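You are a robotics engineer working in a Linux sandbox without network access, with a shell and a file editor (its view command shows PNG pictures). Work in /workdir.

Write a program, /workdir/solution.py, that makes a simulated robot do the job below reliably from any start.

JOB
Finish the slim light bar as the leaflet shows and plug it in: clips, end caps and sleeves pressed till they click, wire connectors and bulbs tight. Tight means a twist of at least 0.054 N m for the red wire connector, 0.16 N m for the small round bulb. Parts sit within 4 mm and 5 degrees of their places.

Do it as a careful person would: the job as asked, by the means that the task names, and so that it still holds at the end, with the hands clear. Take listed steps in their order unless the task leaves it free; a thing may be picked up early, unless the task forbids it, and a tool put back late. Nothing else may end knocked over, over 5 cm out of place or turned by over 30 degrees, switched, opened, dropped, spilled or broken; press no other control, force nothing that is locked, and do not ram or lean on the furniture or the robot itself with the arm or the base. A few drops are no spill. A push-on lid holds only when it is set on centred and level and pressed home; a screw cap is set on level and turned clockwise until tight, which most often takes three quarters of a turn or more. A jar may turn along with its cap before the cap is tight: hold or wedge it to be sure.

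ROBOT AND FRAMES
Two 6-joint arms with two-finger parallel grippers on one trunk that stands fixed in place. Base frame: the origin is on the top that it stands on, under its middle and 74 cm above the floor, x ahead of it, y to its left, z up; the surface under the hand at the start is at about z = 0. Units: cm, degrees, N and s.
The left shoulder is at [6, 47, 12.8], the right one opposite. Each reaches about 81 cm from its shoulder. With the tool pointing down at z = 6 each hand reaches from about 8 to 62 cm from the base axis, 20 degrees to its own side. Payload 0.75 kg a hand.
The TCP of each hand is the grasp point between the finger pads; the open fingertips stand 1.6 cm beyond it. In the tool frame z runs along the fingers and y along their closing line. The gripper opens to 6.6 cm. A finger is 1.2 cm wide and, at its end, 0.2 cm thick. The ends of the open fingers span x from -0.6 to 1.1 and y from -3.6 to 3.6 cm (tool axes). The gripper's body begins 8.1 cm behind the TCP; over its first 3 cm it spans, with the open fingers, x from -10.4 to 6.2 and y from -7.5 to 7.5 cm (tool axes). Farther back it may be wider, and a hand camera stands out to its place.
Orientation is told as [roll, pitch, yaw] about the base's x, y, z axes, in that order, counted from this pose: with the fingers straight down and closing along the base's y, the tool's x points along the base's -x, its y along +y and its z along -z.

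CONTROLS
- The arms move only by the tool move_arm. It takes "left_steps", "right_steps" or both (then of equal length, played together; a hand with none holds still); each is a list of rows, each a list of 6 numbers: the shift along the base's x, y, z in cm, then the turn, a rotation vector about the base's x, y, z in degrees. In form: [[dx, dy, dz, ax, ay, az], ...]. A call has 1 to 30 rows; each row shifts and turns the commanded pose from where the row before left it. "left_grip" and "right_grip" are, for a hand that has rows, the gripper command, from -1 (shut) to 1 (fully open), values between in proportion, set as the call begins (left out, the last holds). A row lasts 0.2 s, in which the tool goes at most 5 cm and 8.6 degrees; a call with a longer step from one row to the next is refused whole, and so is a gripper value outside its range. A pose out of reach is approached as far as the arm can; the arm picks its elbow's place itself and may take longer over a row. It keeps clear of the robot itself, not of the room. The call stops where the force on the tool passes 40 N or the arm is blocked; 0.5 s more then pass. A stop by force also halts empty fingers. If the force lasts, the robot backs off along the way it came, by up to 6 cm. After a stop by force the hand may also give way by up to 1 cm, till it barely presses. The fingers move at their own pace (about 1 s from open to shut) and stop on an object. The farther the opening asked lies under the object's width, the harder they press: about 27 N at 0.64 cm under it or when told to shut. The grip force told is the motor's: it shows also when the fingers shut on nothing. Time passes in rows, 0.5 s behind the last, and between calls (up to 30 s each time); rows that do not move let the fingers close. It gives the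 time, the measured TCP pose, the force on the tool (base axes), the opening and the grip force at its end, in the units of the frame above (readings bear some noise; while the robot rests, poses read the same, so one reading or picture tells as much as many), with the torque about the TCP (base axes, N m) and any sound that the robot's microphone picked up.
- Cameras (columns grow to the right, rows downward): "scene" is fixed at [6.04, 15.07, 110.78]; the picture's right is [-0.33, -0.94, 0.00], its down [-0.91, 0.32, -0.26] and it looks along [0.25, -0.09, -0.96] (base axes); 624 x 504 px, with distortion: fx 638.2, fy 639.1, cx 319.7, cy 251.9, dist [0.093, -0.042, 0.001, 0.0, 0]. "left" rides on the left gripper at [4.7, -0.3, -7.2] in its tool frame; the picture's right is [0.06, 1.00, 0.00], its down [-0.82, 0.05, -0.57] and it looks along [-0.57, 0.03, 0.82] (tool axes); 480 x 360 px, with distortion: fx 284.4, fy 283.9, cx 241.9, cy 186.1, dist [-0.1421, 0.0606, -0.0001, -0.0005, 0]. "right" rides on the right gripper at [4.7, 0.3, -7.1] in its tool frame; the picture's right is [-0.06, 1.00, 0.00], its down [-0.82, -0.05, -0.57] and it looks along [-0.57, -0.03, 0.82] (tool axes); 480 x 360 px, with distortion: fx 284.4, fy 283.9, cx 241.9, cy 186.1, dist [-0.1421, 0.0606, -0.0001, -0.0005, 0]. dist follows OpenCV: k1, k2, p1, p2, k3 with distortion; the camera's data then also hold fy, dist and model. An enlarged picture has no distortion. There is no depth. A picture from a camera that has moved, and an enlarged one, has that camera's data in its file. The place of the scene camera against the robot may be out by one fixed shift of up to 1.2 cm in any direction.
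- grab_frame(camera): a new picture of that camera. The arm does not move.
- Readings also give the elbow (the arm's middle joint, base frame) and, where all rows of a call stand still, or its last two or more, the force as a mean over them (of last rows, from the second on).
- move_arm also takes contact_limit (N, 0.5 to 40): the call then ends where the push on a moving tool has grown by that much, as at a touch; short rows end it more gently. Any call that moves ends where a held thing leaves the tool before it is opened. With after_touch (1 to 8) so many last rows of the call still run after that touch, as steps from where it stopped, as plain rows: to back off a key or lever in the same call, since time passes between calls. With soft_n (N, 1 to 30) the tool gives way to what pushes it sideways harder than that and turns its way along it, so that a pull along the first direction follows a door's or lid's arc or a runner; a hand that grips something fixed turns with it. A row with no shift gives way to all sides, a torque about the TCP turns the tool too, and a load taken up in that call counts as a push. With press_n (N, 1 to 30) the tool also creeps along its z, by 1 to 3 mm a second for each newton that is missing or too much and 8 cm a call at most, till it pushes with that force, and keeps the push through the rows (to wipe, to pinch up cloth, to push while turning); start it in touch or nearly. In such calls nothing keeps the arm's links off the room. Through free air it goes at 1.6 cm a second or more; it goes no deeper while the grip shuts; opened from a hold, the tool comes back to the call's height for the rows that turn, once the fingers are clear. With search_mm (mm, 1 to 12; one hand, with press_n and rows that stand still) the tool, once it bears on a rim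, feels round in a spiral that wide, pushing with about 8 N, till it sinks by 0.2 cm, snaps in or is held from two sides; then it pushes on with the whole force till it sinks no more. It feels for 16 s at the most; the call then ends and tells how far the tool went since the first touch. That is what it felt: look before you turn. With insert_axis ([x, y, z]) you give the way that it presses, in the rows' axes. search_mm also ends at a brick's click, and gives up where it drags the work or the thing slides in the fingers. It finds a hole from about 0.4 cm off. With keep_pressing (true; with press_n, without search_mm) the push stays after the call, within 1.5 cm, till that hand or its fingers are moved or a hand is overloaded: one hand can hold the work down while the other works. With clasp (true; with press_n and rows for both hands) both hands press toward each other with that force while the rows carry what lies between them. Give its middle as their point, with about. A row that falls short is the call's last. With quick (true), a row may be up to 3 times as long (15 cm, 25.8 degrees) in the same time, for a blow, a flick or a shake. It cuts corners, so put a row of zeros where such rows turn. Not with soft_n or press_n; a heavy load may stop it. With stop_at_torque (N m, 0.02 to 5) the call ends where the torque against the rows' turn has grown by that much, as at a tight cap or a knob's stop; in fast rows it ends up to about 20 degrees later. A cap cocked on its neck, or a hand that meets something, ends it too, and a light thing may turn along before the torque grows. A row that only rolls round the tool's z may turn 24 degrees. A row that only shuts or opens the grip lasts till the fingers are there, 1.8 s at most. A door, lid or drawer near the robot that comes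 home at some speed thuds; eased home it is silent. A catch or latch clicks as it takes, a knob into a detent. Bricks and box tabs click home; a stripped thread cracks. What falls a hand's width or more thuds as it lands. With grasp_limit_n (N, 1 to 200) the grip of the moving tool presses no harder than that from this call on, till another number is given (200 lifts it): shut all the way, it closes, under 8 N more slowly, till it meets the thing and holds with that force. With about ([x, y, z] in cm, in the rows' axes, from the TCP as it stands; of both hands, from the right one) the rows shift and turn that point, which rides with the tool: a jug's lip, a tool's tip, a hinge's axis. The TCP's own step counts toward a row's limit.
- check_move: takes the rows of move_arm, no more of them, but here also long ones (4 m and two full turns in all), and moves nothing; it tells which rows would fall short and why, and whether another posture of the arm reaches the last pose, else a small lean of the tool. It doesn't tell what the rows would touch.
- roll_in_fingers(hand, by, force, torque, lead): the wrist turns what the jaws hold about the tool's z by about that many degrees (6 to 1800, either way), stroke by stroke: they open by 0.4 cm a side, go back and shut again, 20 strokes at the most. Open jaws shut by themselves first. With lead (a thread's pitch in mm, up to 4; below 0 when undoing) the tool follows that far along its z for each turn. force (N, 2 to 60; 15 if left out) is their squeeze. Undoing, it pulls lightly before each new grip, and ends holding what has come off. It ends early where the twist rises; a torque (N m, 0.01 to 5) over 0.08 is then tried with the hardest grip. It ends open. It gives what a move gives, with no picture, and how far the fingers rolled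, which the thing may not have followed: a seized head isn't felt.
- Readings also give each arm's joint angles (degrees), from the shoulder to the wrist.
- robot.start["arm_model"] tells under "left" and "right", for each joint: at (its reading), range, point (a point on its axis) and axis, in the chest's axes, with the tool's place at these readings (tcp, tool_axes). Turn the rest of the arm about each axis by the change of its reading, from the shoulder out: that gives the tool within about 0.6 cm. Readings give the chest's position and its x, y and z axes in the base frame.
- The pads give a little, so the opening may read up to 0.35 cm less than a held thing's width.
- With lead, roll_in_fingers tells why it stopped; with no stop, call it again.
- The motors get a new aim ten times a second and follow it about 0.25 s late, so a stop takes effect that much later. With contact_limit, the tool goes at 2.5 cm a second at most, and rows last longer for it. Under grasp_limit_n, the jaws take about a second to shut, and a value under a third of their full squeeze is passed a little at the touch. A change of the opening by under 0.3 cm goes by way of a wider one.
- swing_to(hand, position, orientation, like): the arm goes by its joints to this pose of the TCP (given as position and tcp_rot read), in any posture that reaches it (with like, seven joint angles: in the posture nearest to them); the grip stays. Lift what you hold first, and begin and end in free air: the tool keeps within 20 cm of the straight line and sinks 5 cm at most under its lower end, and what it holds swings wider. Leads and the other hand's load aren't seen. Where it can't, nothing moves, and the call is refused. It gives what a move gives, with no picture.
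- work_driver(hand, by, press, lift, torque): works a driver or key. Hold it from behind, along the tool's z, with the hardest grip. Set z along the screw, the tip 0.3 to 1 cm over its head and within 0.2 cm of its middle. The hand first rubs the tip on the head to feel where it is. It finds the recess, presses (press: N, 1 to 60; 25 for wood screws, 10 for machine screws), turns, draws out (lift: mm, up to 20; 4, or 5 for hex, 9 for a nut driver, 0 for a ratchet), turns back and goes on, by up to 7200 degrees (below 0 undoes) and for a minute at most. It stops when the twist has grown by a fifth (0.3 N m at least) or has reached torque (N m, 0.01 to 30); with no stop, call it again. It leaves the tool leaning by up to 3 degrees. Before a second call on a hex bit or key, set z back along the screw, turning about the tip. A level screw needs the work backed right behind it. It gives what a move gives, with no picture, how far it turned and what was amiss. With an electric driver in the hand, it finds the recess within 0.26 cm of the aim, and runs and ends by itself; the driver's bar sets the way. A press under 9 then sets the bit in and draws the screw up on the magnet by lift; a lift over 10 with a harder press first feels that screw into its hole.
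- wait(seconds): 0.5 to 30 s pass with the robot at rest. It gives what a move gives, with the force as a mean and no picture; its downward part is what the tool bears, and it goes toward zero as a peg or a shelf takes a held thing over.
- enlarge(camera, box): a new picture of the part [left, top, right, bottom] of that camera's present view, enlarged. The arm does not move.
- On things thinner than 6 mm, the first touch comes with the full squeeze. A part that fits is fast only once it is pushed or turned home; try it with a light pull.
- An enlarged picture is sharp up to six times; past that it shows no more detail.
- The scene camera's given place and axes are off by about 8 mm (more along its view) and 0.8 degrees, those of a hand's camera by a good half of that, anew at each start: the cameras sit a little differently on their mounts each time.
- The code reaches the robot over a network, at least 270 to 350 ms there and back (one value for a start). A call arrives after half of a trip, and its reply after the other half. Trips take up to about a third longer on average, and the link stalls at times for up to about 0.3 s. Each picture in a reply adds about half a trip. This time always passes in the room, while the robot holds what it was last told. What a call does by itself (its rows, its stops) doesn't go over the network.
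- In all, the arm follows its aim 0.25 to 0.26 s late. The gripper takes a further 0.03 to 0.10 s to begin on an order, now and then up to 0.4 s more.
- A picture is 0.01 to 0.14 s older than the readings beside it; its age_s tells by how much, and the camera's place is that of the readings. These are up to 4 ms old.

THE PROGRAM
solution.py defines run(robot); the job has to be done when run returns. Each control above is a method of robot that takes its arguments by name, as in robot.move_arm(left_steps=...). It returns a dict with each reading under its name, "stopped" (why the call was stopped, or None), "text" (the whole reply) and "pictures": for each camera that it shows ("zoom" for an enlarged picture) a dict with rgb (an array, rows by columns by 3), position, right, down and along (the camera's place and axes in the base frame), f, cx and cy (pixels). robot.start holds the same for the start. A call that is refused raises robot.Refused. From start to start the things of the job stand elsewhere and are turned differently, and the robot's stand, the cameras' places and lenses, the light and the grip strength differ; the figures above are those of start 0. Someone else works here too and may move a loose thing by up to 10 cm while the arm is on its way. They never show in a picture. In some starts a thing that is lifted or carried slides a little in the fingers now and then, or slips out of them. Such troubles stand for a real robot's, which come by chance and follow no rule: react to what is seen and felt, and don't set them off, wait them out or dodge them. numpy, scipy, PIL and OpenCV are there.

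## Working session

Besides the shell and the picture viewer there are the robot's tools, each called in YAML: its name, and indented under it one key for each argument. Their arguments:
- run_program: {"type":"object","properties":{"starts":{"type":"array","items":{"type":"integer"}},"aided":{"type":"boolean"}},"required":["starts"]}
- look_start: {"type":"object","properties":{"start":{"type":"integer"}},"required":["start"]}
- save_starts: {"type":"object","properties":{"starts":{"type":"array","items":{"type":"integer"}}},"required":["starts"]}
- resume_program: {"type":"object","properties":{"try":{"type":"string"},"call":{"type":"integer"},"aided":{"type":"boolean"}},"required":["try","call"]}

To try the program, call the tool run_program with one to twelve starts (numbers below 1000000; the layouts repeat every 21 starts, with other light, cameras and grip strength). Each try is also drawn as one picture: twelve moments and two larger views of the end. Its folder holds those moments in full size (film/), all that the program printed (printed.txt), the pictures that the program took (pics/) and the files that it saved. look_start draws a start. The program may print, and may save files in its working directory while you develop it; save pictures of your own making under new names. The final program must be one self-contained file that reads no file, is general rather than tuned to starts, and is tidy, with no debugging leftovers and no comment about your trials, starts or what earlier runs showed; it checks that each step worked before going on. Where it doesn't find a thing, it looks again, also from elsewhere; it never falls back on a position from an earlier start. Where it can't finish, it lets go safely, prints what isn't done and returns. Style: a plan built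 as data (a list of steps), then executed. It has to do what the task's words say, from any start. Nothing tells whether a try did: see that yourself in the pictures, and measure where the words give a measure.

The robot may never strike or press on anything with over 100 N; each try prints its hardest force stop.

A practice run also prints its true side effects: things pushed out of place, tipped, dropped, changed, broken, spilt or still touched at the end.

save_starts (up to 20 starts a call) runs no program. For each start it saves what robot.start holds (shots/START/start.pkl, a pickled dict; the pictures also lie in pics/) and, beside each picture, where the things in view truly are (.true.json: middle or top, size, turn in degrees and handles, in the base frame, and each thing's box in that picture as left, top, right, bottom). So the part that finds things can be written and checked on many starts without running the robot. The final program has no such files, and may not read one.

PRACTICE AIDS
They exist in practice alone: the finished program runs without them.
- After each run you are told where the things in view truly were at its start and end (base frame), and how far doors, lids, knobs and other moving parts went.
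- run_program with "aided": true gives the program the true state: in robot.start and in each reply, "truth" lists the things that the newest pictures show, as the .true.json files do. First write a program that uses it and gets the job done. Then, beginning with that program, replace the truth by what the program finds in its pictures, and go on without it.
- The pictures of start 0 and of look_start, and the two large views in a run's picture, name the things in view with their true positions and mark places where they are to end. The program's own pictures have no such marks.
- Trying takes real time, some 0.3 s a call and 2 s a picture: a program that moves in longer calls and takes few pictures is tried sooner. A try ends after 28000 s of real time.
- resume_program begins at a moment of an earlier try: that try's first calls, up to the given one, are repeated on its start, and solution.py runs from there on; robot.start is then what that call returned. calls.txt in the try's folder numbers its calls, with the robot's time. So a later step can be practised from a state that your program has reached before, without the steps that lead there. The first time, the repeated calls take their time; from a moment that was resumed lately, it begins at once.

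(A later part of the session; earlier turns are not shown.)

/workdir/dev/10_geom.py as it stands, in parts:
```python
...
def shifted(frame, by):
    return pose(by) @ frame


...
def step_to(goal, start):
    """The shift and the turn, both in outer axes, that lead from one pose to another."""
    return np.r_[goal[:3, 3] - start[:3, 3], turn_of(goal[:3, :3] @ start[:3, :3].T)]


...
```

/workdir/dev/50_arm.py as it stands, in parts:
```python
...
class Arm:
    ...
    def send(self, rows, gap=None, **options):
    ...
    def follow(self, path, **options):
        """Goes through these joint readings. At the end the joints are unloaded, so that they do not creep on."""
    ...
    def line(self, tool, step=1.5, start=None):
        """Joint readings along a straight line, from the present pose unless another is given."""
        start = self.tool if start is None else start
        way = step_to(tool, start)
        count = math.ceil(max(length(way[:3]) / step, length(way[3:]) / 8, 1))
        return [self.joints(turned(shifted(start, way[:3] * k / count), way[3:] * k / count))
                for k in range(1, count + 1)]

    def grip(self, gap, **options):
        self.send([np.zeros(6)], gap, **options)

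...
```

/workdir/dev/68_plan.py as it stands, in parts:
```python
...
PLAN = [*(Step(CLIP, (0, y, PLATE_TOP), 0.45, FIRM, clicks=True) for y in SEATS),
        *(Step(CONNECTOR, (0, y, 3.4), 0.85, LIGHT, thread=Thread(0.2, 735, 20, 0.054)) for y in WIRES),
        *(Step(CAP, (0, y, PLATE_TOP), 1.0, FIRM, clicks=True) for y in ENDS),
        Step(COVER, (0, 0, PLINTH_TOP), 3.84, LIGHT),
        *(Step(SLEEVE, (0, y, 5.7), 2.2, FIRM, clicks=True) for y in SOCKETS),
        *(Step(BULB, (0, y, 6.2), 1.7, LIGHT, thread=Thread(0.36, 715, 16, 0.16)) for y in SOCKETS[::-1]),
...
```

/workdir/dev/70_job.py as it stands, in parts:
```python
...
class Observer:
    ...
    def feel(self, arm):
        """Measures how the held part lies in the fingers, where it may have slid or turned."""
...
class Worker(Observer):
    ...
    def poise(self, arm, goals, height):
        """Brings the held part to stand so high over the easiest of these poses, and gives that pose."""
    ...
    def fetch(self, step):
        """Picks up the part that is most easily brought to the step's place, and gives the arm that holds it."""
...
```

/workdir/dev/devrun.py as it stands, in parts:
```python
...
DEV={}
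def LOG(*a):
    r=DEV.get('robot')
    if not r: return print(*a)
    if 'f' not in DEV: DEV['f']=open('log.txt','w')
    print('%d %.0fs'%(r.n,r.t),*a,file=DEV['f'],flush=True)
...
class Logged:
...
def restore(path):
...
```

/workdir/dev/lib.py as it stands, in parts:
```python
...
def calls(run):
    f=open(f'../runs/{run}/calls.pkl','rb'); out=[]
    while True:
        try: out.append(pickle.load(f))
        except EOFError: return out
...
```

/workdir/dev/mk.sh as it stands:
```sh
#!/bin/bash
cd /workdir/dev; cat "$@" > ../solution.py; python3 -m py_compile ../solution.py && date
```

View /workdir/runs/048_start33/film.png

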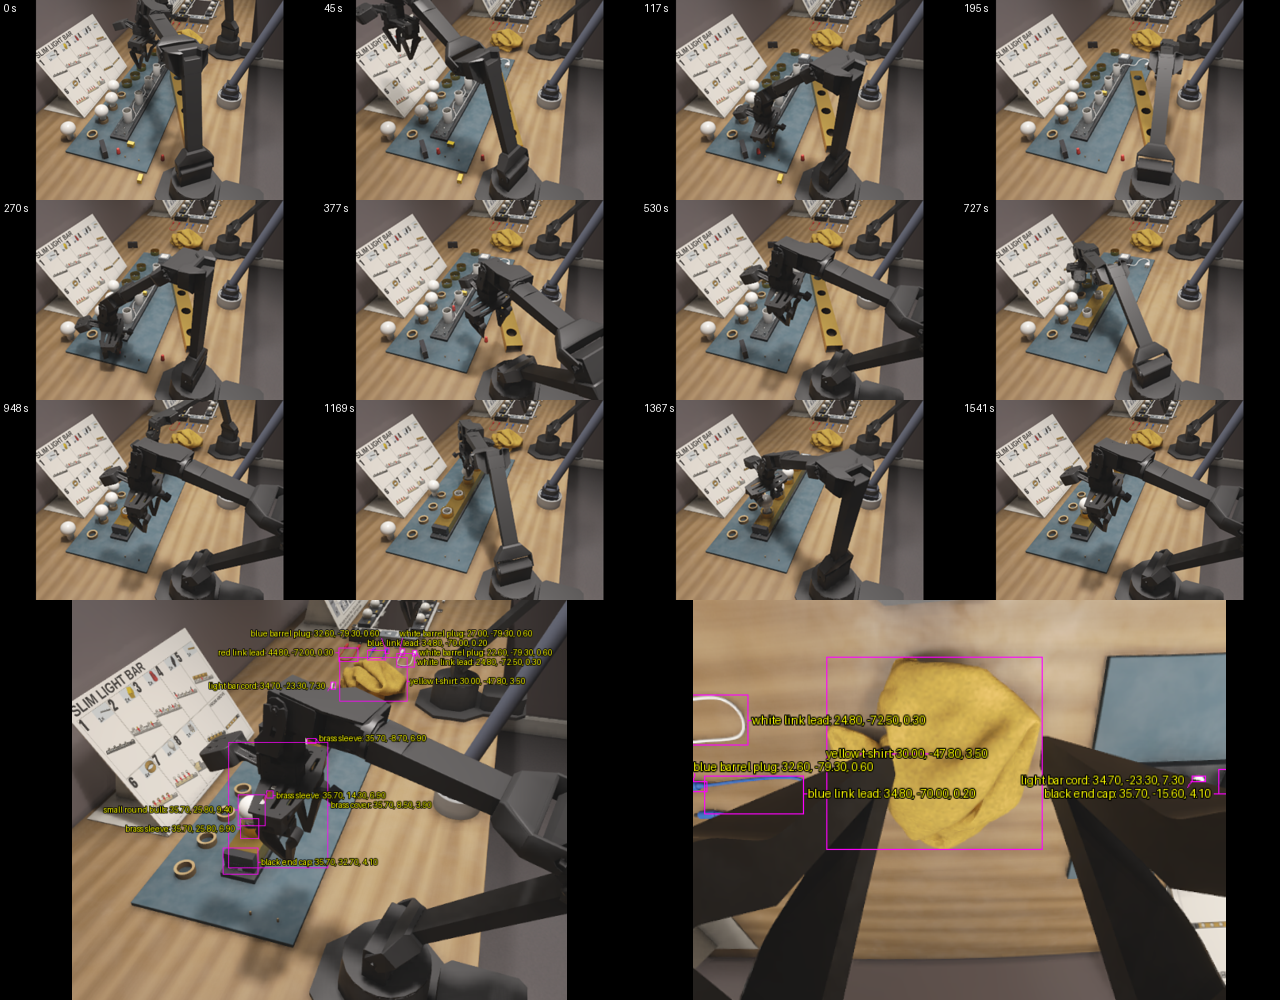

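```bash
cd /workdir/runs; for r in 048_start32 048_start34 048_start35 048_start33; do echo == $r; awk '/STEP 6/{p=1} /STEP 7/{p=0} p' $r/log.txt | grep -E "STEP|route|gripped|feel|poise|set on|heard|TROUBLE|put down" | cut -c1-170; done | head -230
```

```text
== 048_start32
258 631s STEP 6 cover [0.   0.   2.09] try 0 real 603
258 631s route cover [-18.03  -0.17   2.51] L0(1)
266 654s    gripped 5.78 27.7 [ 0.04 -0.01  0.1  -0.13 -0.07 -0.02]
268 656s    feel narrow 0.84 wide 0.84 [-0.05  0.01  0.02 -0.13 -0.27  0.06]
268 656s    feel 0.84/183/0.4 [-0.05  0.01  0.02 -0.09 -0.27  0.05] true-est [-0.    0.05  0.05] yaw 67.0/156.8 tilt 3.0/4.3
268 656s poise 0.2 [  0.     0.     2.09   0.     0.   180.  ]
270 661s    feel 0.81/175/0.6 [-0.01 -0.02 -0.    0.55 -0.03 -0.  ] true-est [ 0.04  0.09 -0.07] yaw 90.0/-179.9 tilt 1.0/0.8
272 664s    feel 0.84/183/0.5 [ 0.03  0.01  0.   -0.36 -0.   -0.03] true-est [ 0.01  0.06 -0.03] yaw 90.0/-179.9 tilt 1.0/0.3
274 667s    feel 0.86/186/0.2 [-0.    0.01 -0.   -0.18 -0.07 -0.01] true-est [-0.    0.02 -0.04] yaw 90.0/-179.9 tilt 1.0/0.1
274 667s poised [-0.1  -0.02  4.05  0.06 -0.03  0.11] [-51.48  29.77  73.31  -1.    79.63  36.49]
276 671s    feel narrow 0.79 wide 0.79 [-0.02 -0.    0.    0.09  0.07  0.03]
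276 671s    feel 0.79/171/0.3 [-0.02  0.    0.    0.04  0.08  0.04] true-est [-0.01  0.02 -0.08] yaw 90.0/180.0 tilt 1.0/0.2
276 671s set on 0 [ 0.11 -0.02  2.79  0.07  0.14 -0.03]
278 676s    feel 0.84/182/1.2 [ 0.03 -0.04 -0.04  1.    0.73  0.01] true-est [ 0.07 -0.01 -0.03] yaw 90.0/180.0 tilt 1.0/0.3
278 676s set on 0 [ 0.22 -0.09  2.44 -0.1   0.24 -0.04]
279 681s       >> move_arm {'heard': 'pop'}
280 681s    feel narrow 0.52 wide 0.81 [ 0.18  0.01 -0.55  0.55  1.89  0.07]
280 681s    feel 0.81/182/0.4 [ 0.18 -0.01 -0.55  0.93  1.89  0.04] true-est [-0.02 -0.03  0.04] yaw 90.0/179.8 tilt 0.0/0.5
280 681s set on 0 [ 0.44 -0.27  2.37 -0.07 -0.5  -0.16]
282 685s    feel 0.77/172/0.2 [ 0.    0.01  0.   -0.18  0.02  0.02] true-est [ 0.03 -0.   -0.08] yaw 90.0/-180.0 tilt 1.0/0.3
282 685s TROUBLE the cover did not go home
283 687s poise 0.5 [-17.91  -0.24   0.69  -6.01  -1.06 156.8 ]
285 692s    feel 0.84/189/0.1 [ 0.01 -0.    0.    0.01  0.02 -0.01] true-est [ 0.    0.04 -0.03] yaw 67.0/156.7 tilt 4.0/4.4
287 695s    feel 0.85/190/0.1 [ 0.    0.    0.   -0.07  0.01  0.  ] true-est [ 0.05  0.   -0.02] yaw 67.0/156.7 tilt 4.0/4.3
289 698s    feel 0.87/195/0.1 [ 0.   -0.   -0.    0.06 -0.01  0.  ] true-est [-0.04 -0.04  0.01] yaw 67.0/156.9 tilt 4.0/4.4
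290 701s    put down [ 0.06 -0.05  0.03  0.19  0.07  0.04] true-est [-0.02 -0.01 -0.02] yaw 67.0/156.9 tilt 4.0/4.3
308 743s       >> move_arm {'heard': 'snap'}
309 746s STEP 6 cover [0.   0.   2.09] try 1 real 714
309 746s route cover [-17.98  -0.29   2.48] L0(2)
317 768s    gripped 5.79 28.3 [-0.02 -0.02  0.01  0.13  0.15 -0.12]
319 770s    feel narrow 0.83 wide 0.83 [-0.04 -0.   -0.03  0.29 -0.28 -0.01]
319 770s    feel 0.83/178/0.5 [-0.04  0.   -0.03  0.21 -0.28 -0.01] true-est [-0.01  0.05  0.1 ] yaw 67.0/156.8 tilt 3.0/4.0
319 770s poise 0.2 [  0.     0.     2.09   0.     0.   180.  ]
321 776s    feel 0.79/171/0.7 [-0.01 -0.03 -0.01  0.71 -0.03 -0.02] true-est [ 0.06  0.04 -0.08] yaw 90.0/-179.8 tilt 1.0/0.8
323 779s    feel 0.84/181/0.5 [ 0.03  0.01  0.   -0.41 -0.04 -0.02] true-est [ 0.05  0.   -0.03] yaw 90.0/-179.9 tilt 0.0/0.3
325 782s    feel 0.87/188/0.5 [-0.    0.02  0.   -0.44 -0.03 -0.01] true-est [ 0.01 -0.02 -0.04] yaw 90.0/-179.9 tilt 1.0/0.1
325 782s poised [-0.11  0.03  4.05  0.07 -0.06  0.14] [-51.5   29.98  73.24  -1.02  79.64  36.67]
327 786s    feel narrow 0.80 wide 0.80 [-0.02 -0.01  0.    0.23  0.06  0.05]
327 786s    feel 0.80/172/0.3 [-0.02 -0.    0.    0.14  0.06  0.05] true-est [ 0.04  0.03 -0.06] yaw 90.0/-179.9 tilt 1.0/0.1
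327 786s set on 0 [-0.04 -0.03  2.77  0.01  0.09  0.11]
329 790s    feel 0.85/160/0.3 [ 0.02  0.01  0.01 -0.19  0.09 -0.04] true-est [-0.   -0.01  0.06] yaw 90.0/-179.8 tilt 1.0/0.4
329 790s set on 0 [ 0.01  0.01  1.15  0.02 -0.42  0.17]
330 794s       >> move_arm {'heard': 'pop'}
331 794s    feel 0.81/138/0.5 [-0.02  0.02  0.   -0.42 -0.   -0.02] true-est [-0.07  0.03  0.12] yaw 90.0/-179.7 tilt 1.0/0.7
331 794s set on 0 [-0.01 -0.03 -0.01 -0.07 -0.74  0.3 ]
347 833s       >> move_arm {'heard': 'snap'}
== 048_start34
278 667s STEP 6 cover [0.   0.   2.09] try 0 real 670
278 667s route cover [-9.98 -0.02  2.74] R0(2)
285 682s    gripped 5.76 22.6 [-0.02 -0.   -0.01 -0.06 -0.08 -0.23]
287 684s    feel narrow 0.87 wide 0.87 [ 0.02 -0.02  0.03  0.47 -0.35 -0.  ]
287 684s    feel 0.87/184/0.5 [ 0.02 -0.01  0.02  0.3  -0.34  0.01] true-est [ 0.01  0.04 -0.03] yaw -90.0/-0.0 tilt 0.0/0.4
287 684s poise 0.6 [  0.     0.     2.09   0.     0.   180.  ]
290 696s    feel 0.84/179/0.7 [ 0.    0.03 -0.   -0.66  0.03  0.05] true-est [ 0.02 -0.02 -0.08] yaw 90.0/-179.8 tilt 2.0/1.9
292 699s    feel 0.85/180/0.2 [-0.    0.01 -0.   -0.18 -0.03  0.01] true-est [0.01 0.05 0.  ] yaw 90.0/-179.9 tilt 1.0/0.9
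294 702s    feel 0.84/179/0.2 [ 0.    0.01  0.   -0.14  0.01  0.  ] true-est [-0.02  0.02 -0.03] yaw 90.0/-179.8 tilt 1.0/0.7
294 702s poised [ 0.   -0.14  4.24 -0.52  0.45  0.16] [ 55.98  40.5   53.91   2.3   85.16 147.27]
296 706s    feel 0.86/179/1.1 [-0.07 -0.   -0.    0.09 -2.05  0.07] true-est [ 0.01 -0.02 -0.03] yaw 90.0/179.9 tilt 3.0/2.6
296 706s set on 0 [-0.12 -0.26  2.84 -2.63  0.21 -0.13]
298 710s    feel 0.81/167/0.4 [-0.   -0.02  0.    0.41 -0.05 -0.01] true-est [ 0.02 -0.02 -0.04] yaw 90.0/179.9 tilt 1.0/0.9
298 710s poise 0.6 [  0.     0.     2.09   0.     0.   180.  ]
300 714s    feel 0.82/170/0.1 [ 0.    0.    0.   -0.07  0.01  0.  ] true-est [0.03 0.04 0.  ] yaw 90.0/179.9 tilt 1.0/0.7
302 716s    feel 0.76/158/0.3 [ 0.   -0.01  0.    0.26  0.01 -0.  ] true-est [-0.06  0.03 -0.07] yaw 90.0/180.0 tilt 0.0/0.3
304 719s    feel 0.79/165/0.2 [-0.01 -0.01 -0.    0.2  -0.03  0.  ] true-est [-0.05  0.01 -0.07] yaw 90.0/180.0 tilt 0.0/0.3
304 719s poised [-0.06 -0.11  4.18 -0.11  0.29 -0.04] [ 55.86  37.86  58.86   2.83  80.21 147.13]
306 723s    feel 0.84/174/0.5 [ 0.    0.02 -0.   -0.45 -0.02  0.01] true-est [-0.04  0.   -0.08] yaw 90.0/179.9 tilt 0.0/0.6
306 723s set on 0 [ 0.06  0.01  3.29  0.28 -0.55 -0.13]
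308 728s    feel 0.86/160/0.3 [ 0.01  0.02  0.01 -0.29  0.19 -0.01] true-est [-0.06  0.05  0.01] yaw 90.0/-179.9 tilt 0.0/0.8
308 728s set on 0 [ 0.18 -0.03  1.6   0.53 -0.66  0.08]
310 732s    feel 0.84/155/0.3 [ 0.01  0.01 -0.   -0.26 -0.01 -0.02] true-est [-0.03  0.06  0.03] yaw 90.0/-179.9 tilt 0.0/0.5
310 732s set on 0 [ 0.04 -0.06  0.58  0.15 -0.52  0.11]
311 736s       >> move_arm {'heard': 'pop'}
312 736s    feel 0.82/153/0.2 [ 0.    0.01  0.   -0.11  0.19  0.02] true-est [-0.09  0.05  0.07] yaw 90.0/180.0 tilt 1.0/0.3
312 736s set on 3 [ 0.1  -0.15  0.34  0.08 -0.25 -0.01]
314 740s    feel 0.79/164/0.3 [-0.02 -0.01 -0.    0.3  -0.17  0.03] true-est [-0.05  0.   -0.07] yaw 90.0/179.6 tilt 1.0/0.3
314 740s TROUBLE the cover did not go home
315 742s poise 0.1 [-9.99  0.02  0.93 -0.12  0.02 -0.02]
318 753s    feel 0.86/178/0.7 [-0.01 -0.03  0.01  0.66 -0.04 -0.02] true-est [-0.09 -0.07  0.06] yaw -90.0/0.2 tilt 1.0/1.2
320 756s    feel 0.86/178/0.5 [-0.   -0.02 -0.    0.49 -0.01 -0.02] true-est [-0.08 -0.05 -0.03] yaw -90.0/0.0 tilt 1.0/1.1
322 759s    feel 0.84/174/0.1 [-0.01 -0.01 -0.    0.1  -0.15  0.  ] true-est [-0.06 -0.01  0.01] yaw -90.0/0.2 tilt 2.0/1.3
323 763s    put down [-0.13 -0.4   0.02 -0.87  0.38 -0.02] true-est [-0.09 -0.06 -0.05] yaw -90.0/-0.0 tilt 1.0/1.1
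342 809s       >> move_arm {'heard': 'snap'}
343 812s STEP 6 cover [0.   0.   2.09] try 1 real 799
343 812s route cover [-10.11  -0.34   2.73] R0(2)
350 828s    gripped 5.77 22.8 [ 0.   -0.02  0.06 -0.02 -0.02 -0.  ]
352 830s    feel narrow 0.87 wide 0.87 [-0.01 -0.03 -0.    0.82 -0.08 -0.07]
352 830s    feel 0.87/187/0.7 [-0.01 -0.02 -0.    0.55 -0.08 -0.06] true-est [ 0.   -0.03 -0.01] yaw -90.0/-0.0 tilt 1.0/0.6
352 830s poise 0.6 [  0.     0.     2.09   0.     0.   180.  ]
355 842s    feel 0.84/181/1.0 [ 0.01  0.04  0.   -0.95 -0.    0.04] true-est [ 0.03 -0.04 -0.06] yaw 90.0/179.9 tilt 2.0/1.6
357 845s    feel 0.85/183/0.4 [-0.    0.02 -0.   -0.41 -0.03  0.03] true-est [-0.04  0.01 -0.03] yaw 90.0/-180.0 tilt 1.0/1.0
359 848s    feel 0.84/180/0.0 [ 0.   -0.    0.    0.03  0.02  0.  ] true-est [-0.04 -0.03 -0.08] yaw 90.0/-179.9 tilt 1.0/0.6
359 848s poised [ 0.03 -0.08  4.29 -0.4   0.45  0.08] [ 56.08  40.9   52.99   2.19  85.85 147.31]
361 852s    feel 0.87/187/0.1 [-0.    0.   -0.   -0.08 -0.02  0.  ] true-est [-0.03  0.06 -0.05] yaw 90.0/-179.9 tilt 1.0/0.6
361 852s set on 0 [-0.07 -0.17  2.86 -0.53  0.17  0.06]
362 856s       >> move_arm {'heard': 'pop'}
363 856s    feel 0.88/173/0.3 [ 0.03 -0.    0.01  0.11  0.59 -0.02] true-est [-0.02 -0.05 -0.04] yaw 90.0/180.0 tilt 1.0/0.7
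363 856s set on 0 [-0.1  -0.03  1.45  0.47  0.55 -0.  ]
365 860s    feel 0.85/182/0.2 [-0.01  0.01 -0.   -0.21 -0.15  0.01] true-est [-0.02  0.04 -0.05] yaw 90.0/179.9 tilt 1.0/0.5
365 860s TROUBLE the cover did not go home
366 862s poise 0.1 [-10.17  -0.33   0.92  -0.09   0.22  -0.19]
369 873s    feel 0.83/178/0.7 [-0.01 -0.02  0.    0.65 -0.   -0.02] true-est [-0.01 -0.01  0.06] yaw -90.0/-0.1 tilt 1.0/0.9
371 876s    feel 0.86/186/0.4 [-0.   -0.02 -0.    0.42 -0.03 -0.03] true-est [-0.09  0.02  0.02] yaw -90.0/-0.1 tilt 1.0/0.8
373 879s    feel 0.86/185/0.2 [ 0.   -0.01 -0.    0.18  0.   -0.  ] true-est [-0.01 -0.03  0.  ] yaw -90.0/-0.3 tilt 1.0/0.7
374 883s    put down [-0.04 -0.12  0.04 -0.37  0.36  0.03] true-est [-0.01  0.04 -0.05] yaw -90.0/-0.2 tilt 1.0/0.7
393 930s       >> move_arm {'heard': 'snap'}
394 932s STEP 6 cover [0.   0.   2.09] try 2 real 897
394 932s route cover [-10.19  -0.44   2.72] R0(2)
401 948s    gripped 5.75 22.4 [-0.   -0.    0.13  0.28 -0.09 -0.03]
403 950s    feel narrow 0.86 wide 0.86 [-0.03 -0.03  0.    0.82 -0.14 -0.03]
403 950s    feel 0.86/185/0.6 [-0.03 -0.01  0.    0.51 -0.14 -0.01] true-est [-0.05 -0.01 -0.06] yaw -90.0/-0.2 tilt 1.0/0.7
403 950s poise 0.2 [0.   0.   2.09 0.   0.   0.  ]
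405 955s    feel 0.84/181/0.4 [ 0.01 -0.02  0.    0.42  0.02 -0.02] true-est [-0.02  0.    0.02] yaw -90.0/0.3 tilt 0.0/0.2
407 958s    feel 0.85/183/0.1 [-0.   -0.    0.    0.08 -0.02 -0.01] true-est [-0.02  0.03 -0.06] yaw -90.0/-0.1 tilt 1.0/0.2
409 961s    feel 0.86/185/0.0 [ 0.    0.   -0.   -0.01 -0.01  0.01] true-est [ 0.04  0.01 -0.02] yaw -90.0/-0.1 tilt 1.0/0.3
409 961s poised [-0.05 -0.02  3.63 -0.24  0.18 -0.08] [ 56.49  42.03  52.     2.18  85.33 -32.09]
410 965s       >> move_arm {'heard': 'pop'}
411 965s    feel 0.84/181/0.4 [ 0.01  0.02  0.01 -0.41  0.03  0.02] true-est [-0.01 -0.06 -0.05] yaw -90.0/0.1 tilt 1.0/0.6
411 965s set on 0 [-0.11 -0.14  2.26 -0.22  0.61  0.08]
413 969s    feel 0.85/181/0.4 [-0.01 -0.01 -0.01  0.34 -0.21 -0.01] true-est [-0.03  0.01 -0.06] yaw -90.0/-0.0 tilt 0.0/0.6
413 969s TROUBLE the cover did not go home
414 971s poise 0.1 [-10.24  -0.38   0.91  -0.08   0.32  -0.3 ]
416 975s    feel 0.85/182/0.1 [-0.    0.    0.   -0.08 -0.02 -0.02] true-est [-0.08 -0.01  0.02] yaw -90.0/-0.1 tilt 1.0/0.2
418 979s    feel 0.86/183/0.1 [ 0.    0.   -0.   -0.11 -0.02  0.  ] true-est [-0.09 -0.05 -0.02] yaw -90.0/-0.2 tilt 1.0/0.5
420 982s    feel 0.85/181/0.1 [ 0.    0.   -0.   -0.11  0.02  0.01] true-est [-0.08  0.01  0.01] yaw -90.0/-0.3 tilt 1.0/0.4
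421 985s    put down [ 0.01 -0.02  0.07  0.03 -0.09  0.02] true-est [ 0.02 -0.01 -0.08] yaw -90.0/-0.3 tilt 1.0/0.2
440 1031s       >> move_arm {'heard': 'snap'}
441 1034s STEP 6 cover [0.   0.   2.09] try 3 real 978
441 1034s route cover [-10.22  -0.39   2.71] R0(2)
448 1050s    gripped 5.76 22.5 [-0.   -0.01 -0.   -0.06  0.01 -0.13]
450 1052s    feel narrow 0.85 wide 0.84 [-0.01 -0.02 -0.    0.57 -0.2  -0.01]
450 1052s    feel 0.85/181/0.4 [-0.   -0.01 -0.01  0.34 -0.19  0.01] true-est [-0.04 -0.04 -0.02] yaw -90.0/-0.3 tilt 1.0/0.6
450 1052s poise 0.6 [  0.     0.     2.09   0.     0.   180.  ]
453 1064s    feel 0.84/180/0.9 [ 0.    0.03 -0.   -0.82  0.02  0.05] true-est [-0.02 -0.   -0.02] yaw 90.0/180.0 tilt 1.0/1.4
455 1067s    feel 0.86/183/0.3 [ 0.    0.01 -0.   -0.33 -0.01  0.01] true-est [-0.08  0.04 -0.06] yaw 90.0/-179.9 tilt 1.0/1.0
457 1070s    feel 0.86/183/0.1 [-0.    0.    0.   -0.07  0.01  0.  ] true-est [ 0.01  0.   -0.05] yaw 90.0/-179.8 tilt 1.0/0.7
457 1070s poised [-0.12 -0.12  4.26 -0.62  0.27  0.17] [ 56.25  40.57  53.79   2.05  85.4  147.47]
459 1074s    feel 0.85/176/1.3 [-0.09 -0.01 -0.    0.28 -2.5   0.07] true-est [-0.    0.   -0.04] yaw 90.0/179.7 tilt 3.0/2.9
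459 1074s set on 0 [-0.02 -0.29  3.05 -2.85  0.55 -0.31]
461 1078s    feel 0.82/170/0.6 [-0.   -0.02  0.    0.57  0.    0.  ] true-est [ 0.01  0.02 -0.06] yaw 90.0/179.8 tilt 1.0/0.9
461 1078s poise 0.6 [  0.     0.     2.09   0.     0.   180.  ]
463 1081s    feel 0.80/167/0.3 [-0.   -0.01  0.    0.27 -0.   -0.01] true-est [-0.01  0.03 -0.04] yaw 90.0/-179.9 tilt 0.0/0.6
465 1085s    feel 0.82/169/0.3 [ 0.   -0.01 -0.    0.33  0.01  0.01] true-est [-0.04 -0.02 -0.  ] yaw 90.0/179.9 tilt 0.0/0.7
467 1088s    feel 0.78/162/0.2 [ 0.01 -0.01  0.    0.2   0.07 -0.  ] true-est [-0.06  0.05  0.01] yaw 90.0/179.9 tilt 1.0/0.4
467 1088s poised [ 0.05  0.06  4.4   0.32  0.31 -0.08] [ 55.97  37.62  58.91   2.55  79.51 147.3 ]
469 1092s    feel 0.84/173/0.1 [-0.01 -0.   -0.    0.09 -0.09 -0.02] true-est [ 0.01  0.01 -0.04] yaw 90.0/180.0 tilt 1.0/0.2
469 1092s set on 0 [-0.01 -0.01  3.05  0.15 -0.13 -0.01]
471 1096s    feel 0.80/149/0.5 [ 0.02  0.02  0.01 -0.46  0.17  0.01] true-est [-0.06 -0.04  0.05] yaw 90.0/-179.8 tilt 1.0/0.8
471 1096s set on 0 [-0.02 -0.05  1.26  0.3  -0.75  0.2 ]
472 1100s       >> move_arm {'heard': 'pop'}
473 1100s    feel 0.78/145/0.7 [ 0.01  0.03  0.   -0.72  0.01 -0.02] true-est [-0.1  -0.07 -0.01] yaw 90.0/-180.0 tilt 1.0/1.0
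473 1100s set on 0 [-0.07 -0.13  0.32  0.2  -0.95  0.04]
475 1105s    feel 0.74/153/0.6 [-0.01 -0.01  0.02  0.32 -0.67 -0.04] true-est [-0.04  0.04 -0.01] yaw 90.0/-179.8 tilt 1.0/0.5
475 1105s TROUBLE the cover did not go home
476 1107s poise 0.1 [-10.24  -0.35   0.92  -0.07   0.12  -0.41]
479 1118s    feel 0.85/175/0.8 [-0.06 -0.03 -0.02  0.61 -0.83  0.06] true-est [-0.05  0.01 -0.02] yaw -90.0/-0.3 tilt 1.0/0.2
481 1121s    feel 0.84/172/0.2 [-0.   -0.01  0.    0.19 -0.02 -0.01] true-est [-0.09 -0.07 -0.05] yaw -90.0/-0.3 tilt 2.0/1.4
483 1124s    feel 0.84/173/0.1 [ 0.    0.   -0.   -0.05  0.02  0.01] true-est [-0.03 -0.01 -0.07] yaw -91.0/-0.5 tilt 2.0/1.4
484 1128s    put down [-0.15 -0.26  0.03 -0.94  0.14 -0.02] true-est [-0.02 -0.02 -0.05] yaw -91.0/-0.4 tilt 0.0/1.0
503 1174s       >> move_arm {'heard': 'snap'}
504 1177s STEP 6 cover [0.   0.   2.09] try 4 real 1073
504 1177s route cover [-10.38  -0.58   2.72] R0(2)
511 1193s    gripped 5.77 23.1 [-0.02 -0.13 -0.14  0.01  0.01 -0.21]
513 1195s    feel narrow 0.87 wide 0.87 [ 0.02 -0.02  0.01  0.63 -0.28 -0.03]
513 1195s    feel 0.87/188/0.6 [ 0.02 -0.01  0.01  0.39 -0.28 -0.01] true-est [-0.02 -0.07 -0.08] yaw -91.0/-0.6 tilt 1.0/0.6
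513 1195s poise 0.6 [  0.     0.     2.09   0.     0.   180.  ]
516 1207s    feel 0.83/180/1.0 [ 0.01  0.04  0.   -0.94 -0.    0.03] true-est [-0.06  0.02  0.01] yaw 90.0/179.8 tilt 2.0/1.7
518 1210s    feel 0.83/180/0.3 [ 0.    0.01 -0.   -0.26  0.02  0.02] true-est [-0.07  0.05 -0.05] yaw 90.0/180.0 tilt 1.0/0.9
520 1213s    feel 0.83/180/0.1 [-0.    0.    0.   -0.05  0.   -0.  ] true-est [ 0.    0.01 -0.03] yaw 90.0/-179.9 tilt 1.0/0.6
520 1213s poised [-0.01 -0.12  4.14 -0.55  0.22  0.1 ] [ 56.22  40.84  53.75   2.02  85.03 147.63]
522 1217s    feel 0.86/180/1.3 [-0.08 -0.01 -0.01  0.34 -2.32  0.11] true-est [-0.06  0.03 -0.06] yaw 90.0/179.6 tilt 3.0/3.0
522 1217s set on 0 [-0.16 -0.32  2.87 -2.87  0.77 -0.41]
524 1220s    feel 0.82/173/0.2 [ 0.   -0.01  0.    0.23 -0.02 -0.  ] true-est [-0.02  0.05 -0.01] yaw 90.0/-180.0 tilt 1.0/0.6
524 1220s poise 0.6 [  0.     0.     2.09   0.     0.   180.  ]
526 1224s    feel 0.80/169/0.4 [ 0.   -0.02  0.    0.36  0.02 -0.  ] true-est [ 0.02  0.05 -0.02] yaw 90.0/179.9 tilt 1.0/0.7
528 1227s    feel 0.81/170/0.1 [-0.01  0.    0.   -0.1  -0.    0.01] true-est [ 0.03  0.06 -0.03] yaw 90.0/-179.9 tilt 0.0/0.2
530 1230s    feel 0.82/173/0.1 [-0.    0.   -0.   -0.05 -0.03  0.  ] true-est [-0.01 -0.01  0.01] yaw 90.0/179.9 tilt 0.0/0.1
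530 1230s poised [-0.09 -0.09  4.4  -0.1   0.06 -0.13] [ 56.    37.96  58.52   2.84  80.21 147.37]
532 1234s    feel 0.84/177/0.1 [-0.01 -0.   -0.    0.1  -0.03  0.  ] true-est [-0.03  0.04 -0.08] yaw 90.0/180.0 tilt 1.0/0.4
532 1234s set on 0 [-0.07 -0.03  3.09  0.41 -0.03 -0.04]
534 1239s    feel 0.87/165/0.3 [ 0.02  0.01  0.01 -0.3   0.23  0.  ] true-est [-0.07  0.06 -0.  ] yaw 90.0/-179.8 tilt 0.0/0.6
534 1239s set on 0 [-0.02 -0.04  1.51  0.51 -0.39  0.18]
535 1243s       >> move_arm {'heard': 'pop'}
536 1243s    feel 0.81/152/1.3 [-0.04 -0.05 -0.01  1.2  -0.69  0.05] true-est [-0.06  0.08  0.05] yaw 90.0/-179.9 tilt 1.0/1.2
536 1243s set on 0 [-0.08 -0.19  0.16 -0.29  1.12  0.07]
554 1290s       >> move_arm {'heard': 'snap'}
== 048_start35
318 780s STEP 6 cover [0.   0.   2.09] try 0 real 778
318 780s route cover [-9.94 -0.01  2.71] L0(1)
326 804s    gripped 5.8 32.7 [-0.03  0.05  0.05 -0.09  0.12  0.21]
328 806s    feel narrow 0.79 wide 0.80 [-0.02  0.03  0.01 -0.47 -0.05 -0.02]
328 806s    feel 0.79/161/0.5 [-0.02  0.03  0.01 -0.38 -0.03 -0.03] true-est [-0.02  0.03 -0.03] yaw -90.0/180.0 tilt 0.0/0.8
328 806s poise 0.2 [  0.     0.     2.09   0.     0.   180.  ]
330 811s    feel 0.74/151/0.1 [ 0.    0.    0.   -0.12 -0.02 -0.02] true-est [-0.02  0.03 -0.04] yaw -90.0/-180.0 tilt 1.0/0.3
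332 814s    feel 0.76/155/0.2 [-0.01  0.   -0.   -0.12 -0.06  0.  ] true-est [ 0.    0.05 -0.07] yaw -90.0/-179.9 tilt 1.0/0.0
334 818s    feel 0.77/155/0.2 [ 0.    0.01  0.   -0.21  0.    0.  ] true-est [-0.02 -0.03  0.  ] yaw -90.0/-180.0 tilt 1.0/0.3
334 818s poised [ 0.03 -0.07  4.01 -0.12 -0.26  0.05] [-55.04  36.85  60.88  -3.97  80.22  34.54]
336 822s    feel 0.78/158/0.1 [-0.   -0.   -0.    0.13  0.01 -0.  ] true-est [ 0.05  0.02 -0.02] yaw -90.0/-180.0 tilt 1.0/0.2
336 822s set on 0 [-0.06  0.08  2.93 -0.05  0.18  0.03]
338 826s    feel 0.78/142/0.1 [-0.    0.    0.   -0.07  0.13 -0.02] true-est [-0.02  0.03  0.09] yaw -90.0/-180.0 tilt 1.0/0.2
338 826s set on 0 [0.01 0.07 1.02 0.09 0.15 0.04]
339 830s       >> move_arm {'heard': 'pop'}
340 830s    feel 0.80/143/0.3 [ 0.01  0.01 -0.   -0.23  0.3  -0.01] true-est [-0.09  0.08  0.1 ] yaw -90.0/-180.0 tilt 1.0/0.3
340 830s set on 0 [-0.01  0.02  0.01  0.23 -0.16  0.04]
348 849s       >> move_arm {'heard': 'snap'}
== 048_start33
277 645s STEP 6 cover [0.   0.   2.09] try 0 real 645
277 645s route cover [-18.15   1.56   2.53] L0(1)
285 667s    gripped 5.75 32.9 [-0.   -0.12  0.08 -0.23 -0.07  0.01]
287 669s    feel narrow 0.79 wide 0.79 [-0.01  0.    0.04  0.05 -0.15 -0.03]
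287 669s    feel 0.79/169/0.4 [-0.01  0.    0.04  0.04 -0.16 -0.03] 
287 669s poise 0.2 [  0.     0.     2.09   0.     0.   180.  ]
289 675s    feel 0.80/170/0.2 [ 0.02  0.    0.   -0.09  0.01 -0.02] 
291 679s    feel 0.81/173/0.1 [-0.   -0.   -0.    0.06 -0.04  0.01] 
293 682s    feel 0.82/174/0.3 [-0.01  0.01 -0.   -0.27 -0.07  0.01] 
293 682s poised [ 0.03 -0.02  4.   -0.2  -0.2  -0.07] [-49.6   28.03  75.52  -7.82  76.12  37.71]
295 686s    feel 0.80/171/0.3 [-0.    0.01  0.   -0.29  0.    0.  ] 
295 686s set on 0 [-0.04 -0.02  2.75 -0.18 -0.16  0.05]
297 690s    feel 0.82/150/0.6 [ 0.03 -0.02 -0.    0.56  0.08 -0.02] 
297 690s set on 0 [-0.03  0.03  0.91 -0.23  0.85 -0.1 ]
299 693s    feel 0.84/156/0.0 [ 0.    0.   -0.   -0.03  0.06 -0.02] 
299 693s set on 0 [ 0.   -0.09  0.05  0.27 -0.03  0.19]
```

```bash
cd /workdir/dev; cat > t56.py <<'E'
exec(open('lib.py').read())
run=sys.argv[1]; a,b=int(sys.argv[2]),int(sys.argv[3])
C=calls(run)
for i in range(a,b+1):
    n,kw,r=C[i]
    tt=[(t['name'][:9],t['centre'],t.get('yaw'),t.get('tilt')) for t in r.get('truth',[]) if 'end cap' in t['name'] or 'cover' in t['name']]
    side='left' if 'left_steps' in kw else 'right' if 'right_steps' in kw else None
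    print(i,n[:4],r.get('heard',''),r[side+'_force'] if side else '',tt)
E
python3 t56.py 048_start34 300 345; python3 t56.py 048_start35 332 350
```

```text
300 grab   [('brass cov', [35.7, -1.6, 9.8], 90.0, 1), ('black end', [35.8, 22.7, 4.1], -90.0, 0), ('black end', [35.8, -25.6, 4.1], -90.0, 0)]
301 move  [2.7, 4.6, -4.2] [('brass cov', [35.7, -1.5, 8.9], 90.0, 0), ('black end', [35.8, 22.7, 4.1], -90.0, 0), ('black end', [35.8, -25.6, 4.1], -90.0, 0)]
302 grab   [('brass cov', [35.7, -1.5, 8.9], 90.0, 0), ('black end', [35.8, 22.7, 4.1], -90.0, 0), ('black end', [35.8, -25.6, 4.1], -90.0, 0)]
303 move  [-3.6, -4.6, -7.2] [('brass cov', [35.7, -1.6, 8.0], 90.0, 0), ('black end', [35.8, 22.7, 4.1], -90.0, 0), ('black end', [35.8, -25.6, 4.1], -90.0, 0)]
304 grab   [('brass cov', [35.7, -1.6, 8.0], 90.0, 0), ('black end', [35.8, 22.7, 4.1], -90.0, 0), ('black end', [35.8, -25.6, 4.1], -90.0, 0)]
305 move  [4.6, 6.9, -0.9] [('brass cov', [35.8, -1.5, 7.1], 90.0, 0), ('black end', [35.8, 22.7, 4.1], -90.0, 0), ('black end', [35.8, -25.6, 4.1], -90.0, 0)]
306 grab   [('brass cov', [35.8, -1.5, 7.1], 90.0, 0), ('black end', [35.8, 22.7, 4.1], -90.0, 0), ('black end', [35.8, -25.6, 4.1], -90.0, 0)]
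307 move  [0.9, 0.6, -2.7] [('brass cov', [35.9, -1.5, 5.5], 90.0, 0), ('black end', [35.8, 22.7, 4.1], -90.0, 0), ('black end', [35.8, -25.6, 4.1], -90.0, 0)]
308 grab   [('brass cov', [35.9, -1.5, 5.5], 90.0, 0), ('black end', [35.8, 22.7, 4.1], -90.0, 0), ('black end', [35.8, -25.6, 4.1], -90.0, 0)]
309 move  [-4.5, -4.8, -4.8] [('brass cov', [35.8, -1.5, 4.5], 90.0, 0), ('black end', [35.8, 22.7, 4.1], -90.0, 0), ('black end', [35.8, -25.6, 4.1], -90.0, 0)]
310 grab   [('brass cov', [35.8, -1.5, 4.5], 90.0, 0), ('black end', [35.8, 22.7, 4.1], -90.0, 0), ('black end', [35.8, -25.6, 4.1], -90.0, 0)]
311 move pop [-8.6, -10.8, -7.3] [('brass cov', [35.8, -1.6, 4.2], 90.0, 1), ('black end', [35.8, 22.7, 4.1], -90.0, 0), ('black end', [35.8, -25.7, 4.1], -90.0, 0)]
312 grab   [('brass cov', [35.8, -1.6, 4.3], 90.0, 1), ('black end', [35.8, 22.7, 4.1], -90.0, 0), ('black end', [35.8, -25.7, 4.1], -90.0, 0)]
313 move  [-5.0, -6.1, -7.4] [('brass cov', [35.9, -1.5, 9.5], 90.0, 1), ('black end', [35.8, 22.7, 4.1], -90.0, 0), ('black end', [35.8, -25.7, 4.1], -90.0, 0)]
314 grab   [('brass cov', [35.9, -1.5, 9.5], 90.0, 1), ('black end', [35.8, 22.7, 4.1], -90.0, 0), ('black end', [35.8, -25.7, 4.1], -90.0, 0)]
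315 move  [-2.6, -3.7, -6.8] [('brass cov', [35.9, -1.5, 9.6], 90.0, 1), ('black end', [35.8, 22.7, 4.1], -90.0, 0), ('black end', [35.8, -25.7, 4.1], -90.0, 0)]
316 move  [11.6, 25.3, 0.3] [('brass cov', [26.8, -1.5, 13.3], -108.0, 1), ('black end', [35.8, 22.7, 4.1], -90.0, 0), ('black end', [35.8, -25.7, 4.1], -90.0, 0)]
317 move  [-3.2, -5.2, -4.1] [('brass cov', [25.8, -1.7, 5.8], -90.0, 1), ('black end', [35.8, 22.7, 4.1], -90.0, 0), ('black end', [35.8, -25.7, 4.1], -90.0, 0)]
318 grab   [('brass cov', [25.8, -1.7, 5.8], -90.0, 1), ('black end', [35.8, 22.7, 4.1], -90.0, 0), ('black end', [35.8, -25.7, 4.1], -90.0, 0)]
319 move  [2.8, 6.7, -2.2] [('brass cov', [25.6, -1.6, 4.4], -90.0, 1), ('black end', [35.8, 22.7, 4.1], -90.0, 0), ('black end', [35.8, -25.7, 4.1], -90.0, 0)]
320 grab   [('brass cov', [25.6, -1.6, 4.4], -90.0, 1), ('black end', [35.8, 22.7, 4.1], -90.0, 0), ('black end', [35.8, -25.7, 4.1], -90.0, 0)]
321 move  [-2.3, -7.0, -5.6] [('brass cov', [25.6, -1.9, 3.3], -90.0, 2), ('black end', [35.8, 22.7, 4.1], -90.0, 0), ('black end', [35.8, -25.7, 4.1], -90.0, 0)]
322 grab   [('brass cov', [25.6, -1.9, 3.3], -90.0, 2), ('black end', [35.8, 22.7, 4.1], -90.0, 0), ('black end', [35.8, -25.7, 4.1], -90.0, 0)]
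323 move  [-1.6, -2.7, -5.2] [('brass cov', [25.6, -1.9, 2.7], -90.0, 1), ('black end', [35.8, 22.7, 4.1], -90.0, 0), ('black end', [35.8, -25.7, 4.1], -90.0, 0)]
324 move  [-0.9, -3.6, -3.8] [('brass cov', [25.6, -1.9, 2.7], -90.0, 0), ('black end', [35.8, 22.7, 4.1], -90.0, 0), ('black end', [35.8, -25.7, 4.1], -90.0, 0)]
325 move  [3.0, 7.6, 0.0] [('brass cov', [25.6, -1.9, 2.7], -90.0, 0), ('black end', [35.8, 22.7, 4.1], -90.0, 0), ('black end', [35.8, -25.7, 4.1], -90.0, 0)]
326 move  [2.5, 7.3, 0.5] [('brass cov', [25.6, -1.9, 2.7], -90.0, 0), ('black end', [35.8, 22.7, 4.1], -90.0, 0), ('black end', [35.8, -25.7, 4.1], -90.0, 0)]
327 move  [-4.9, -10.9, -5.2] [('brass cov', [25.6, -1.9, 2.7], -90.0, 0), ('black end', [35.8, 22.7, 4.1], -90.0, 0), ('black end', [35.8, -25.7, 4.1], -90.0, 0)]
328 move  [3.0, 0.4, 0.6] [('brass cov', [25.6, -1.9, 2.7], -90.0, 0), ('black end', [35.8, 22.7, 4.1], -90.0, 0), ('black end', [35.8, -25.7, 4.1], -90.0, 0)]
329 move  [-1.2, 0.4, -1.5] [('brass cov', [25.6, -1.9, 2.7], -90.0, 0), ('black end', [35.8, 22.7, 4.1], -90.0, 0), ('black end', [35.8, -25.7, 4.1], -90.0, 0)]
330 grab   [('brass cov', [25.6, -1.9, 2.7], -90.0, 0), ('black end', [35.8, 22.7, 4.1], -90.0, 0), ('black end', [35.8, -25.7, 4.1], -90.0, 0)]
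331 move  [7.3, -4.2, 1.3] [('brass cov', [25.6, -1.9, 2.7], -90.0, 0), ('black end', [35.8, 22.7, 4.1], -90.0, 0), ('black end', [35.8, -25.7, 4.1], -90.0, 0)]
332 grab   [('brass cov', [25.6, -1.9, 2.7], -90.0, 0), ('black end', [35.8, 22.7, 4.1], -90.0, 0), ('black end', [35.8, -25.7, 4.1], -90.0, 0)]
333 move  [-0.5, 0.7, -2.4] [('brass cov', [25.6, -1.9, 2.7], -90.0, 0), ('black end', [35.8, 22.7, 4.1], -90.0, 0), ('black end', [35.8, -25.7, 4.1], -90.0, 0)]
334 move  [-0.8, 1.5, 0.5] [('brass cov', [25.6, -1.9, 2.7], -90.0, 0), ('black end', [35.8, 22.7, 4.1], -90.0, 0), ('black end', [35.8, -25.7, 4.1], -90.0, 0)]
335 move  [0.6, -1.0, -2.4] [('brass cov', [25.6, -1.9, 2.7], -90.0, 0), ('black end', [35.8, 22.7, 4.1], -90.0, 0), ('black end', [35.8, -25.7, 4.1], -90.0, 0)]
336 move  [2.3, -1.7, -1.6] [('brass cov', [25.6, -1.9, 2.7], -90.0, 0), ('black end', [35.8, 22.7, 4.1], -90.0, 0), ('black end', [35.8, -25.7, 4.1], -90.0, 0)]
337 move  [2.4, 0.8, 0.0] [('brass cov', [25.6, -1.9, 2.7], -90.0, 0), ('black end', [35.8, 22.7, 4.1], -90.0, 0), ('black end', [35.8, -25.7, 4.1], -90.0, 0)]
338 grab   [('brass cov', [25.6, -1.9, 2.7], -90.0, 0), ('black end', [35.8, 22.7, 4.1], -90.0, 0), ('black end', [35.8, -25.7, 4.1], -90.0, 0)]
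339 move  [4.2, 3.2, 1.7] [('brass cov', [25.6, -1.9, 2.7], -90.0, 0), ('black end', [35.8, 22.7, 4.1], -90.0, 0), ('black end', [35.8, -25.7, 4.1], -90.0, 0)]
340 grab   [('brass cov', [25.6, -1.9, 2.7], -90.0, 0), ('black end', [35.8, 22.7, 4.1], -90.0, 0), ('black end', [35.8, -25.7, 4.1], -90.0, 0)]
341 move  [5.1, 3.5, 2.0] [('brass cov', [25.6, -1.9, 2.7], -90.0, 0), ('black end', [35.8, 22.7, 4.1], -90.0, 0), ('black end', [35.8, -25.7, 4.1], -90.0, 0)]
342 move snap [3.3, 3.3, 4.3] [('brass cov', [25.6, -1.9, 2.7], -90.0, 0), ('black end', [35.8, 22.7, 4.1], -90.0, 0), ('black end', [35.8, -25.7, 4.1], -90.0, 0)]
343 move  [1.9, 0.9, -1.4] [('brass cov', [25.6, -1.9, 2.7], -90.0, 0), ('black end', [35.8, 22.7, 4.1], -90.0, 0), ('black end', [35.8, -25.6, 4.1], -90.0, 0)]
344 move  [6.2, 13.9, 4.0] [('brass cov', [25.6, -1.9, 2.7], -90.0, 0), ('black end', [35.8, 22.7, 4.1], -90.0, 0), ('black end', [35.8, -25.6, 4.1], -90.0, 0)]
345 grab   [('brass cov', [25.6, -1.9, 2.7], -90.0, 0), ('black end', [35.8, 22.7, 4.1], -90.0, 0), ('black end', [35.8, -25.6, 4.1], -90.0, 0)]
332 grab   [('brass cov', [35.8, 3.5, 8.6], -90.0, 1), ('black end', [35.7, 27.6, 4.1], -90.0, 0), ('black end', [35.8, -20.7, 4.1], 90.0, 0)]
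333 move  [4.5, -8.0, -2.1] [('brass cov', [35.8, 3.4, 7.9], -90.0, 1), ('black end', [35.7, 27.6, 4.1], -90.0, 0), ('black end', [35.8, -20.7, 4.1], 90.0, 0)]
334 grab   [('brass cov', [35.8, 3.4, 7.9], -90.0, 1), ('black end', [35.7, 27.6, 4.1], -90.0, 0), ('black end', [35.8, -20.7, 4.1], 90.0, 0)]
335 move  [-6.6, 9.2, -7.4] [('brass cov', [35.7, 3.6, 6.8], -90.0, 1), ('black end', [35.7, 27.6, 4.1], -90.0, 0), ('black end', [35.8, -20.7, 4.1], 90.0, 0)]
336 grab   [('brass cov', [35.8, 3.6, 6.8], -90.0, 1), ('black end', [35.7, 27.6, 4.1], -90.0, 0), ('black end', [35.8, -20.7, 4.1], 90.0, 0)]
337 move  [7.9, -11.9, -1.3] [('brass cov', [35.8, 3.6, 5.0], -90.0, 1), ('black end', [35.7, 27.6, 4.1], -90.0, 0), ('black end', [35.8, -20.7, 4.1], 90.0, 0)]
338 grab   [('brass cov', [35.8, 3.6, 5.0], -90.0, 1), ('black end', [35.7, 27.6, 4.1], -90.0, 0), ('black end', [35.8, -20.7, 4.1], 90.0, 0)]
339 move pop [8.9, -14.0, 1.4] [('brass cov', [35.7, 3.6, 4.0], -90.0, 1), ('black end', [35.7, 27.6, 4.1], -90.0, 0), ('black end', [35.8, -20.7, 4.1], 90.0, 0)]
340 grab   [('brass cov', [35.7, 3.6, 4.0], -90.0, 1), ('black end', [35.7, 27.6, 4.1], -90.0, 0), ('black end', [35.8, -20.7, 4.1], 90.0, 0)]
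341 move  [10.6, -15.3, -0.3] [('brass cov', [35.7, 3.6, 3.9], -90.0, 0), ('black end', [35.7, 27.6, 4.1], -90.0, 0), ('black end', [35.8, -20.7, 4.1], 90.0, 0)]
342 move  [7.9, -11.2, 2.4] [('brass cov', [35.7, 3.6, 3.9], -90.0, 0), ('black end', [35.7, 27.6, 4.1], -90.0, 0), ('black end', [35.8, -20.7, 4.1], 90.0, 0)]
343 move  [1.3, -1.3, -0.2] [('brass cov', [35.7, 3.6, 3.9], -90.0, 0), ('black end', [35.7, 27.6, 4.1], -90.0, 0), ('black end', [35.8, -20.7, 4.1], 90.0, 0)]
344 grab   [('brass cov', [35.7, 3.6, 3.9], -90.0, 0), ('black end', [35.7, 27.6, 4.1], -90.0, 0), ('black end', [35.8, -20.7, 4.1], 90.0, 0)]
345 move  [7.9, -4.8, 2.1] [('brass cov', [35.7, 3.6, 3.9], -90.0, 0), ('black end', [35.7, 27.6, 4.1], -90.0, 0), ('black end', [35.8, -20.7, 4.1], 90.0, 0)]
346 grab   [('brass cov', [35.7, 3.6, 3.9], -90.0, 0), ('black end', [35.7, 27.6, 4.1], -90.0, 0), ('black end', [35.8, -20.7, 4.1], 90.0, 0)]
347 move  [7.8, -5.6, 2.0] [('brass cov', [35.7, 3.6, 3.9], -90.0, 0), ('black end', [35.7, 27.6, 4.1], -90.0, 0), ('black end', [35.8, -20.7, 4.1], 90.0, 0)]
348 move snap [-1.5, 1.5, 2.7] [('brass cov', [35.7, 3.6, 3.9], -90.0, 0), ('black end', [35.7, 27.6, 4.1], -90.0, 0), ('black end', [35.8, -20.7, 4.1], 90.0, 0)]
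349 move  [6.2, -3.9, 2.8] [('brass cov', [35.7, 3.6, 3.9], -90.0, 0), ('black end', [35.7, 27.6, 4.1], -90.0, 0), ('black end', [35.8, -20.7, 4.1], 90.0, 0)]
350 move  [0.0, 0.0, -2.4] [('brass cov', [35.7, 3.6, 3.9], -90.0, 0), ('black end', [35.7, 27.6, 4.1], -90.0, 0), ('black end', [35.8, -20.7, 4.1], 90.0, 0)]
```

```bash
cd /workdir/dev; grep checkpoint ../runs/048_start34/log.txt | head -8; cat > e20.py <<'E'
def run(robot):
    robot=Logged(robot); DEV['t0']=time.time()
    w=restore('/workdir/runs/048_start34/cp_6.pkl')
    step=PLAN[6]
    arm=w.fetch(step)
    goal=w.poise(arm,[arm.part.frame],0.6)
    for n in (10,6,4,3,2,1.5,1):
        arm.grip(0,grasp_limit_n=n); arm.send([np.zeros(6)]*5); LOG('limit',n,arm.gap,arm.reply[arm.side+'_grasp_force']); w.feel(arm)
        arm.follow(arm.line(shifted(arm.tool,0.3*Y))); arm.follow(arm.line(shifted(arm.tool,-0.3*Y))); w.feel(arm)
        LOG('   at',step_to(arm.held,goal))
E
./mk.sh [0-9]*.py devrun.py e20.py
```

```text
35 121s checkpoint 0 call 35
61 178s checkpoint 1 call 61
105 272s checkpoint 2 call 105
154 386s checkpoint 3 call 154
223 552s checkpoint 4 call 223
249 605s checkpoint 5 call 249
278 667s checkpoint 6 call 278
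555 1293s checkpoint 7 call 555
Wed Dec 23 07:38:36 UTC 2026
```

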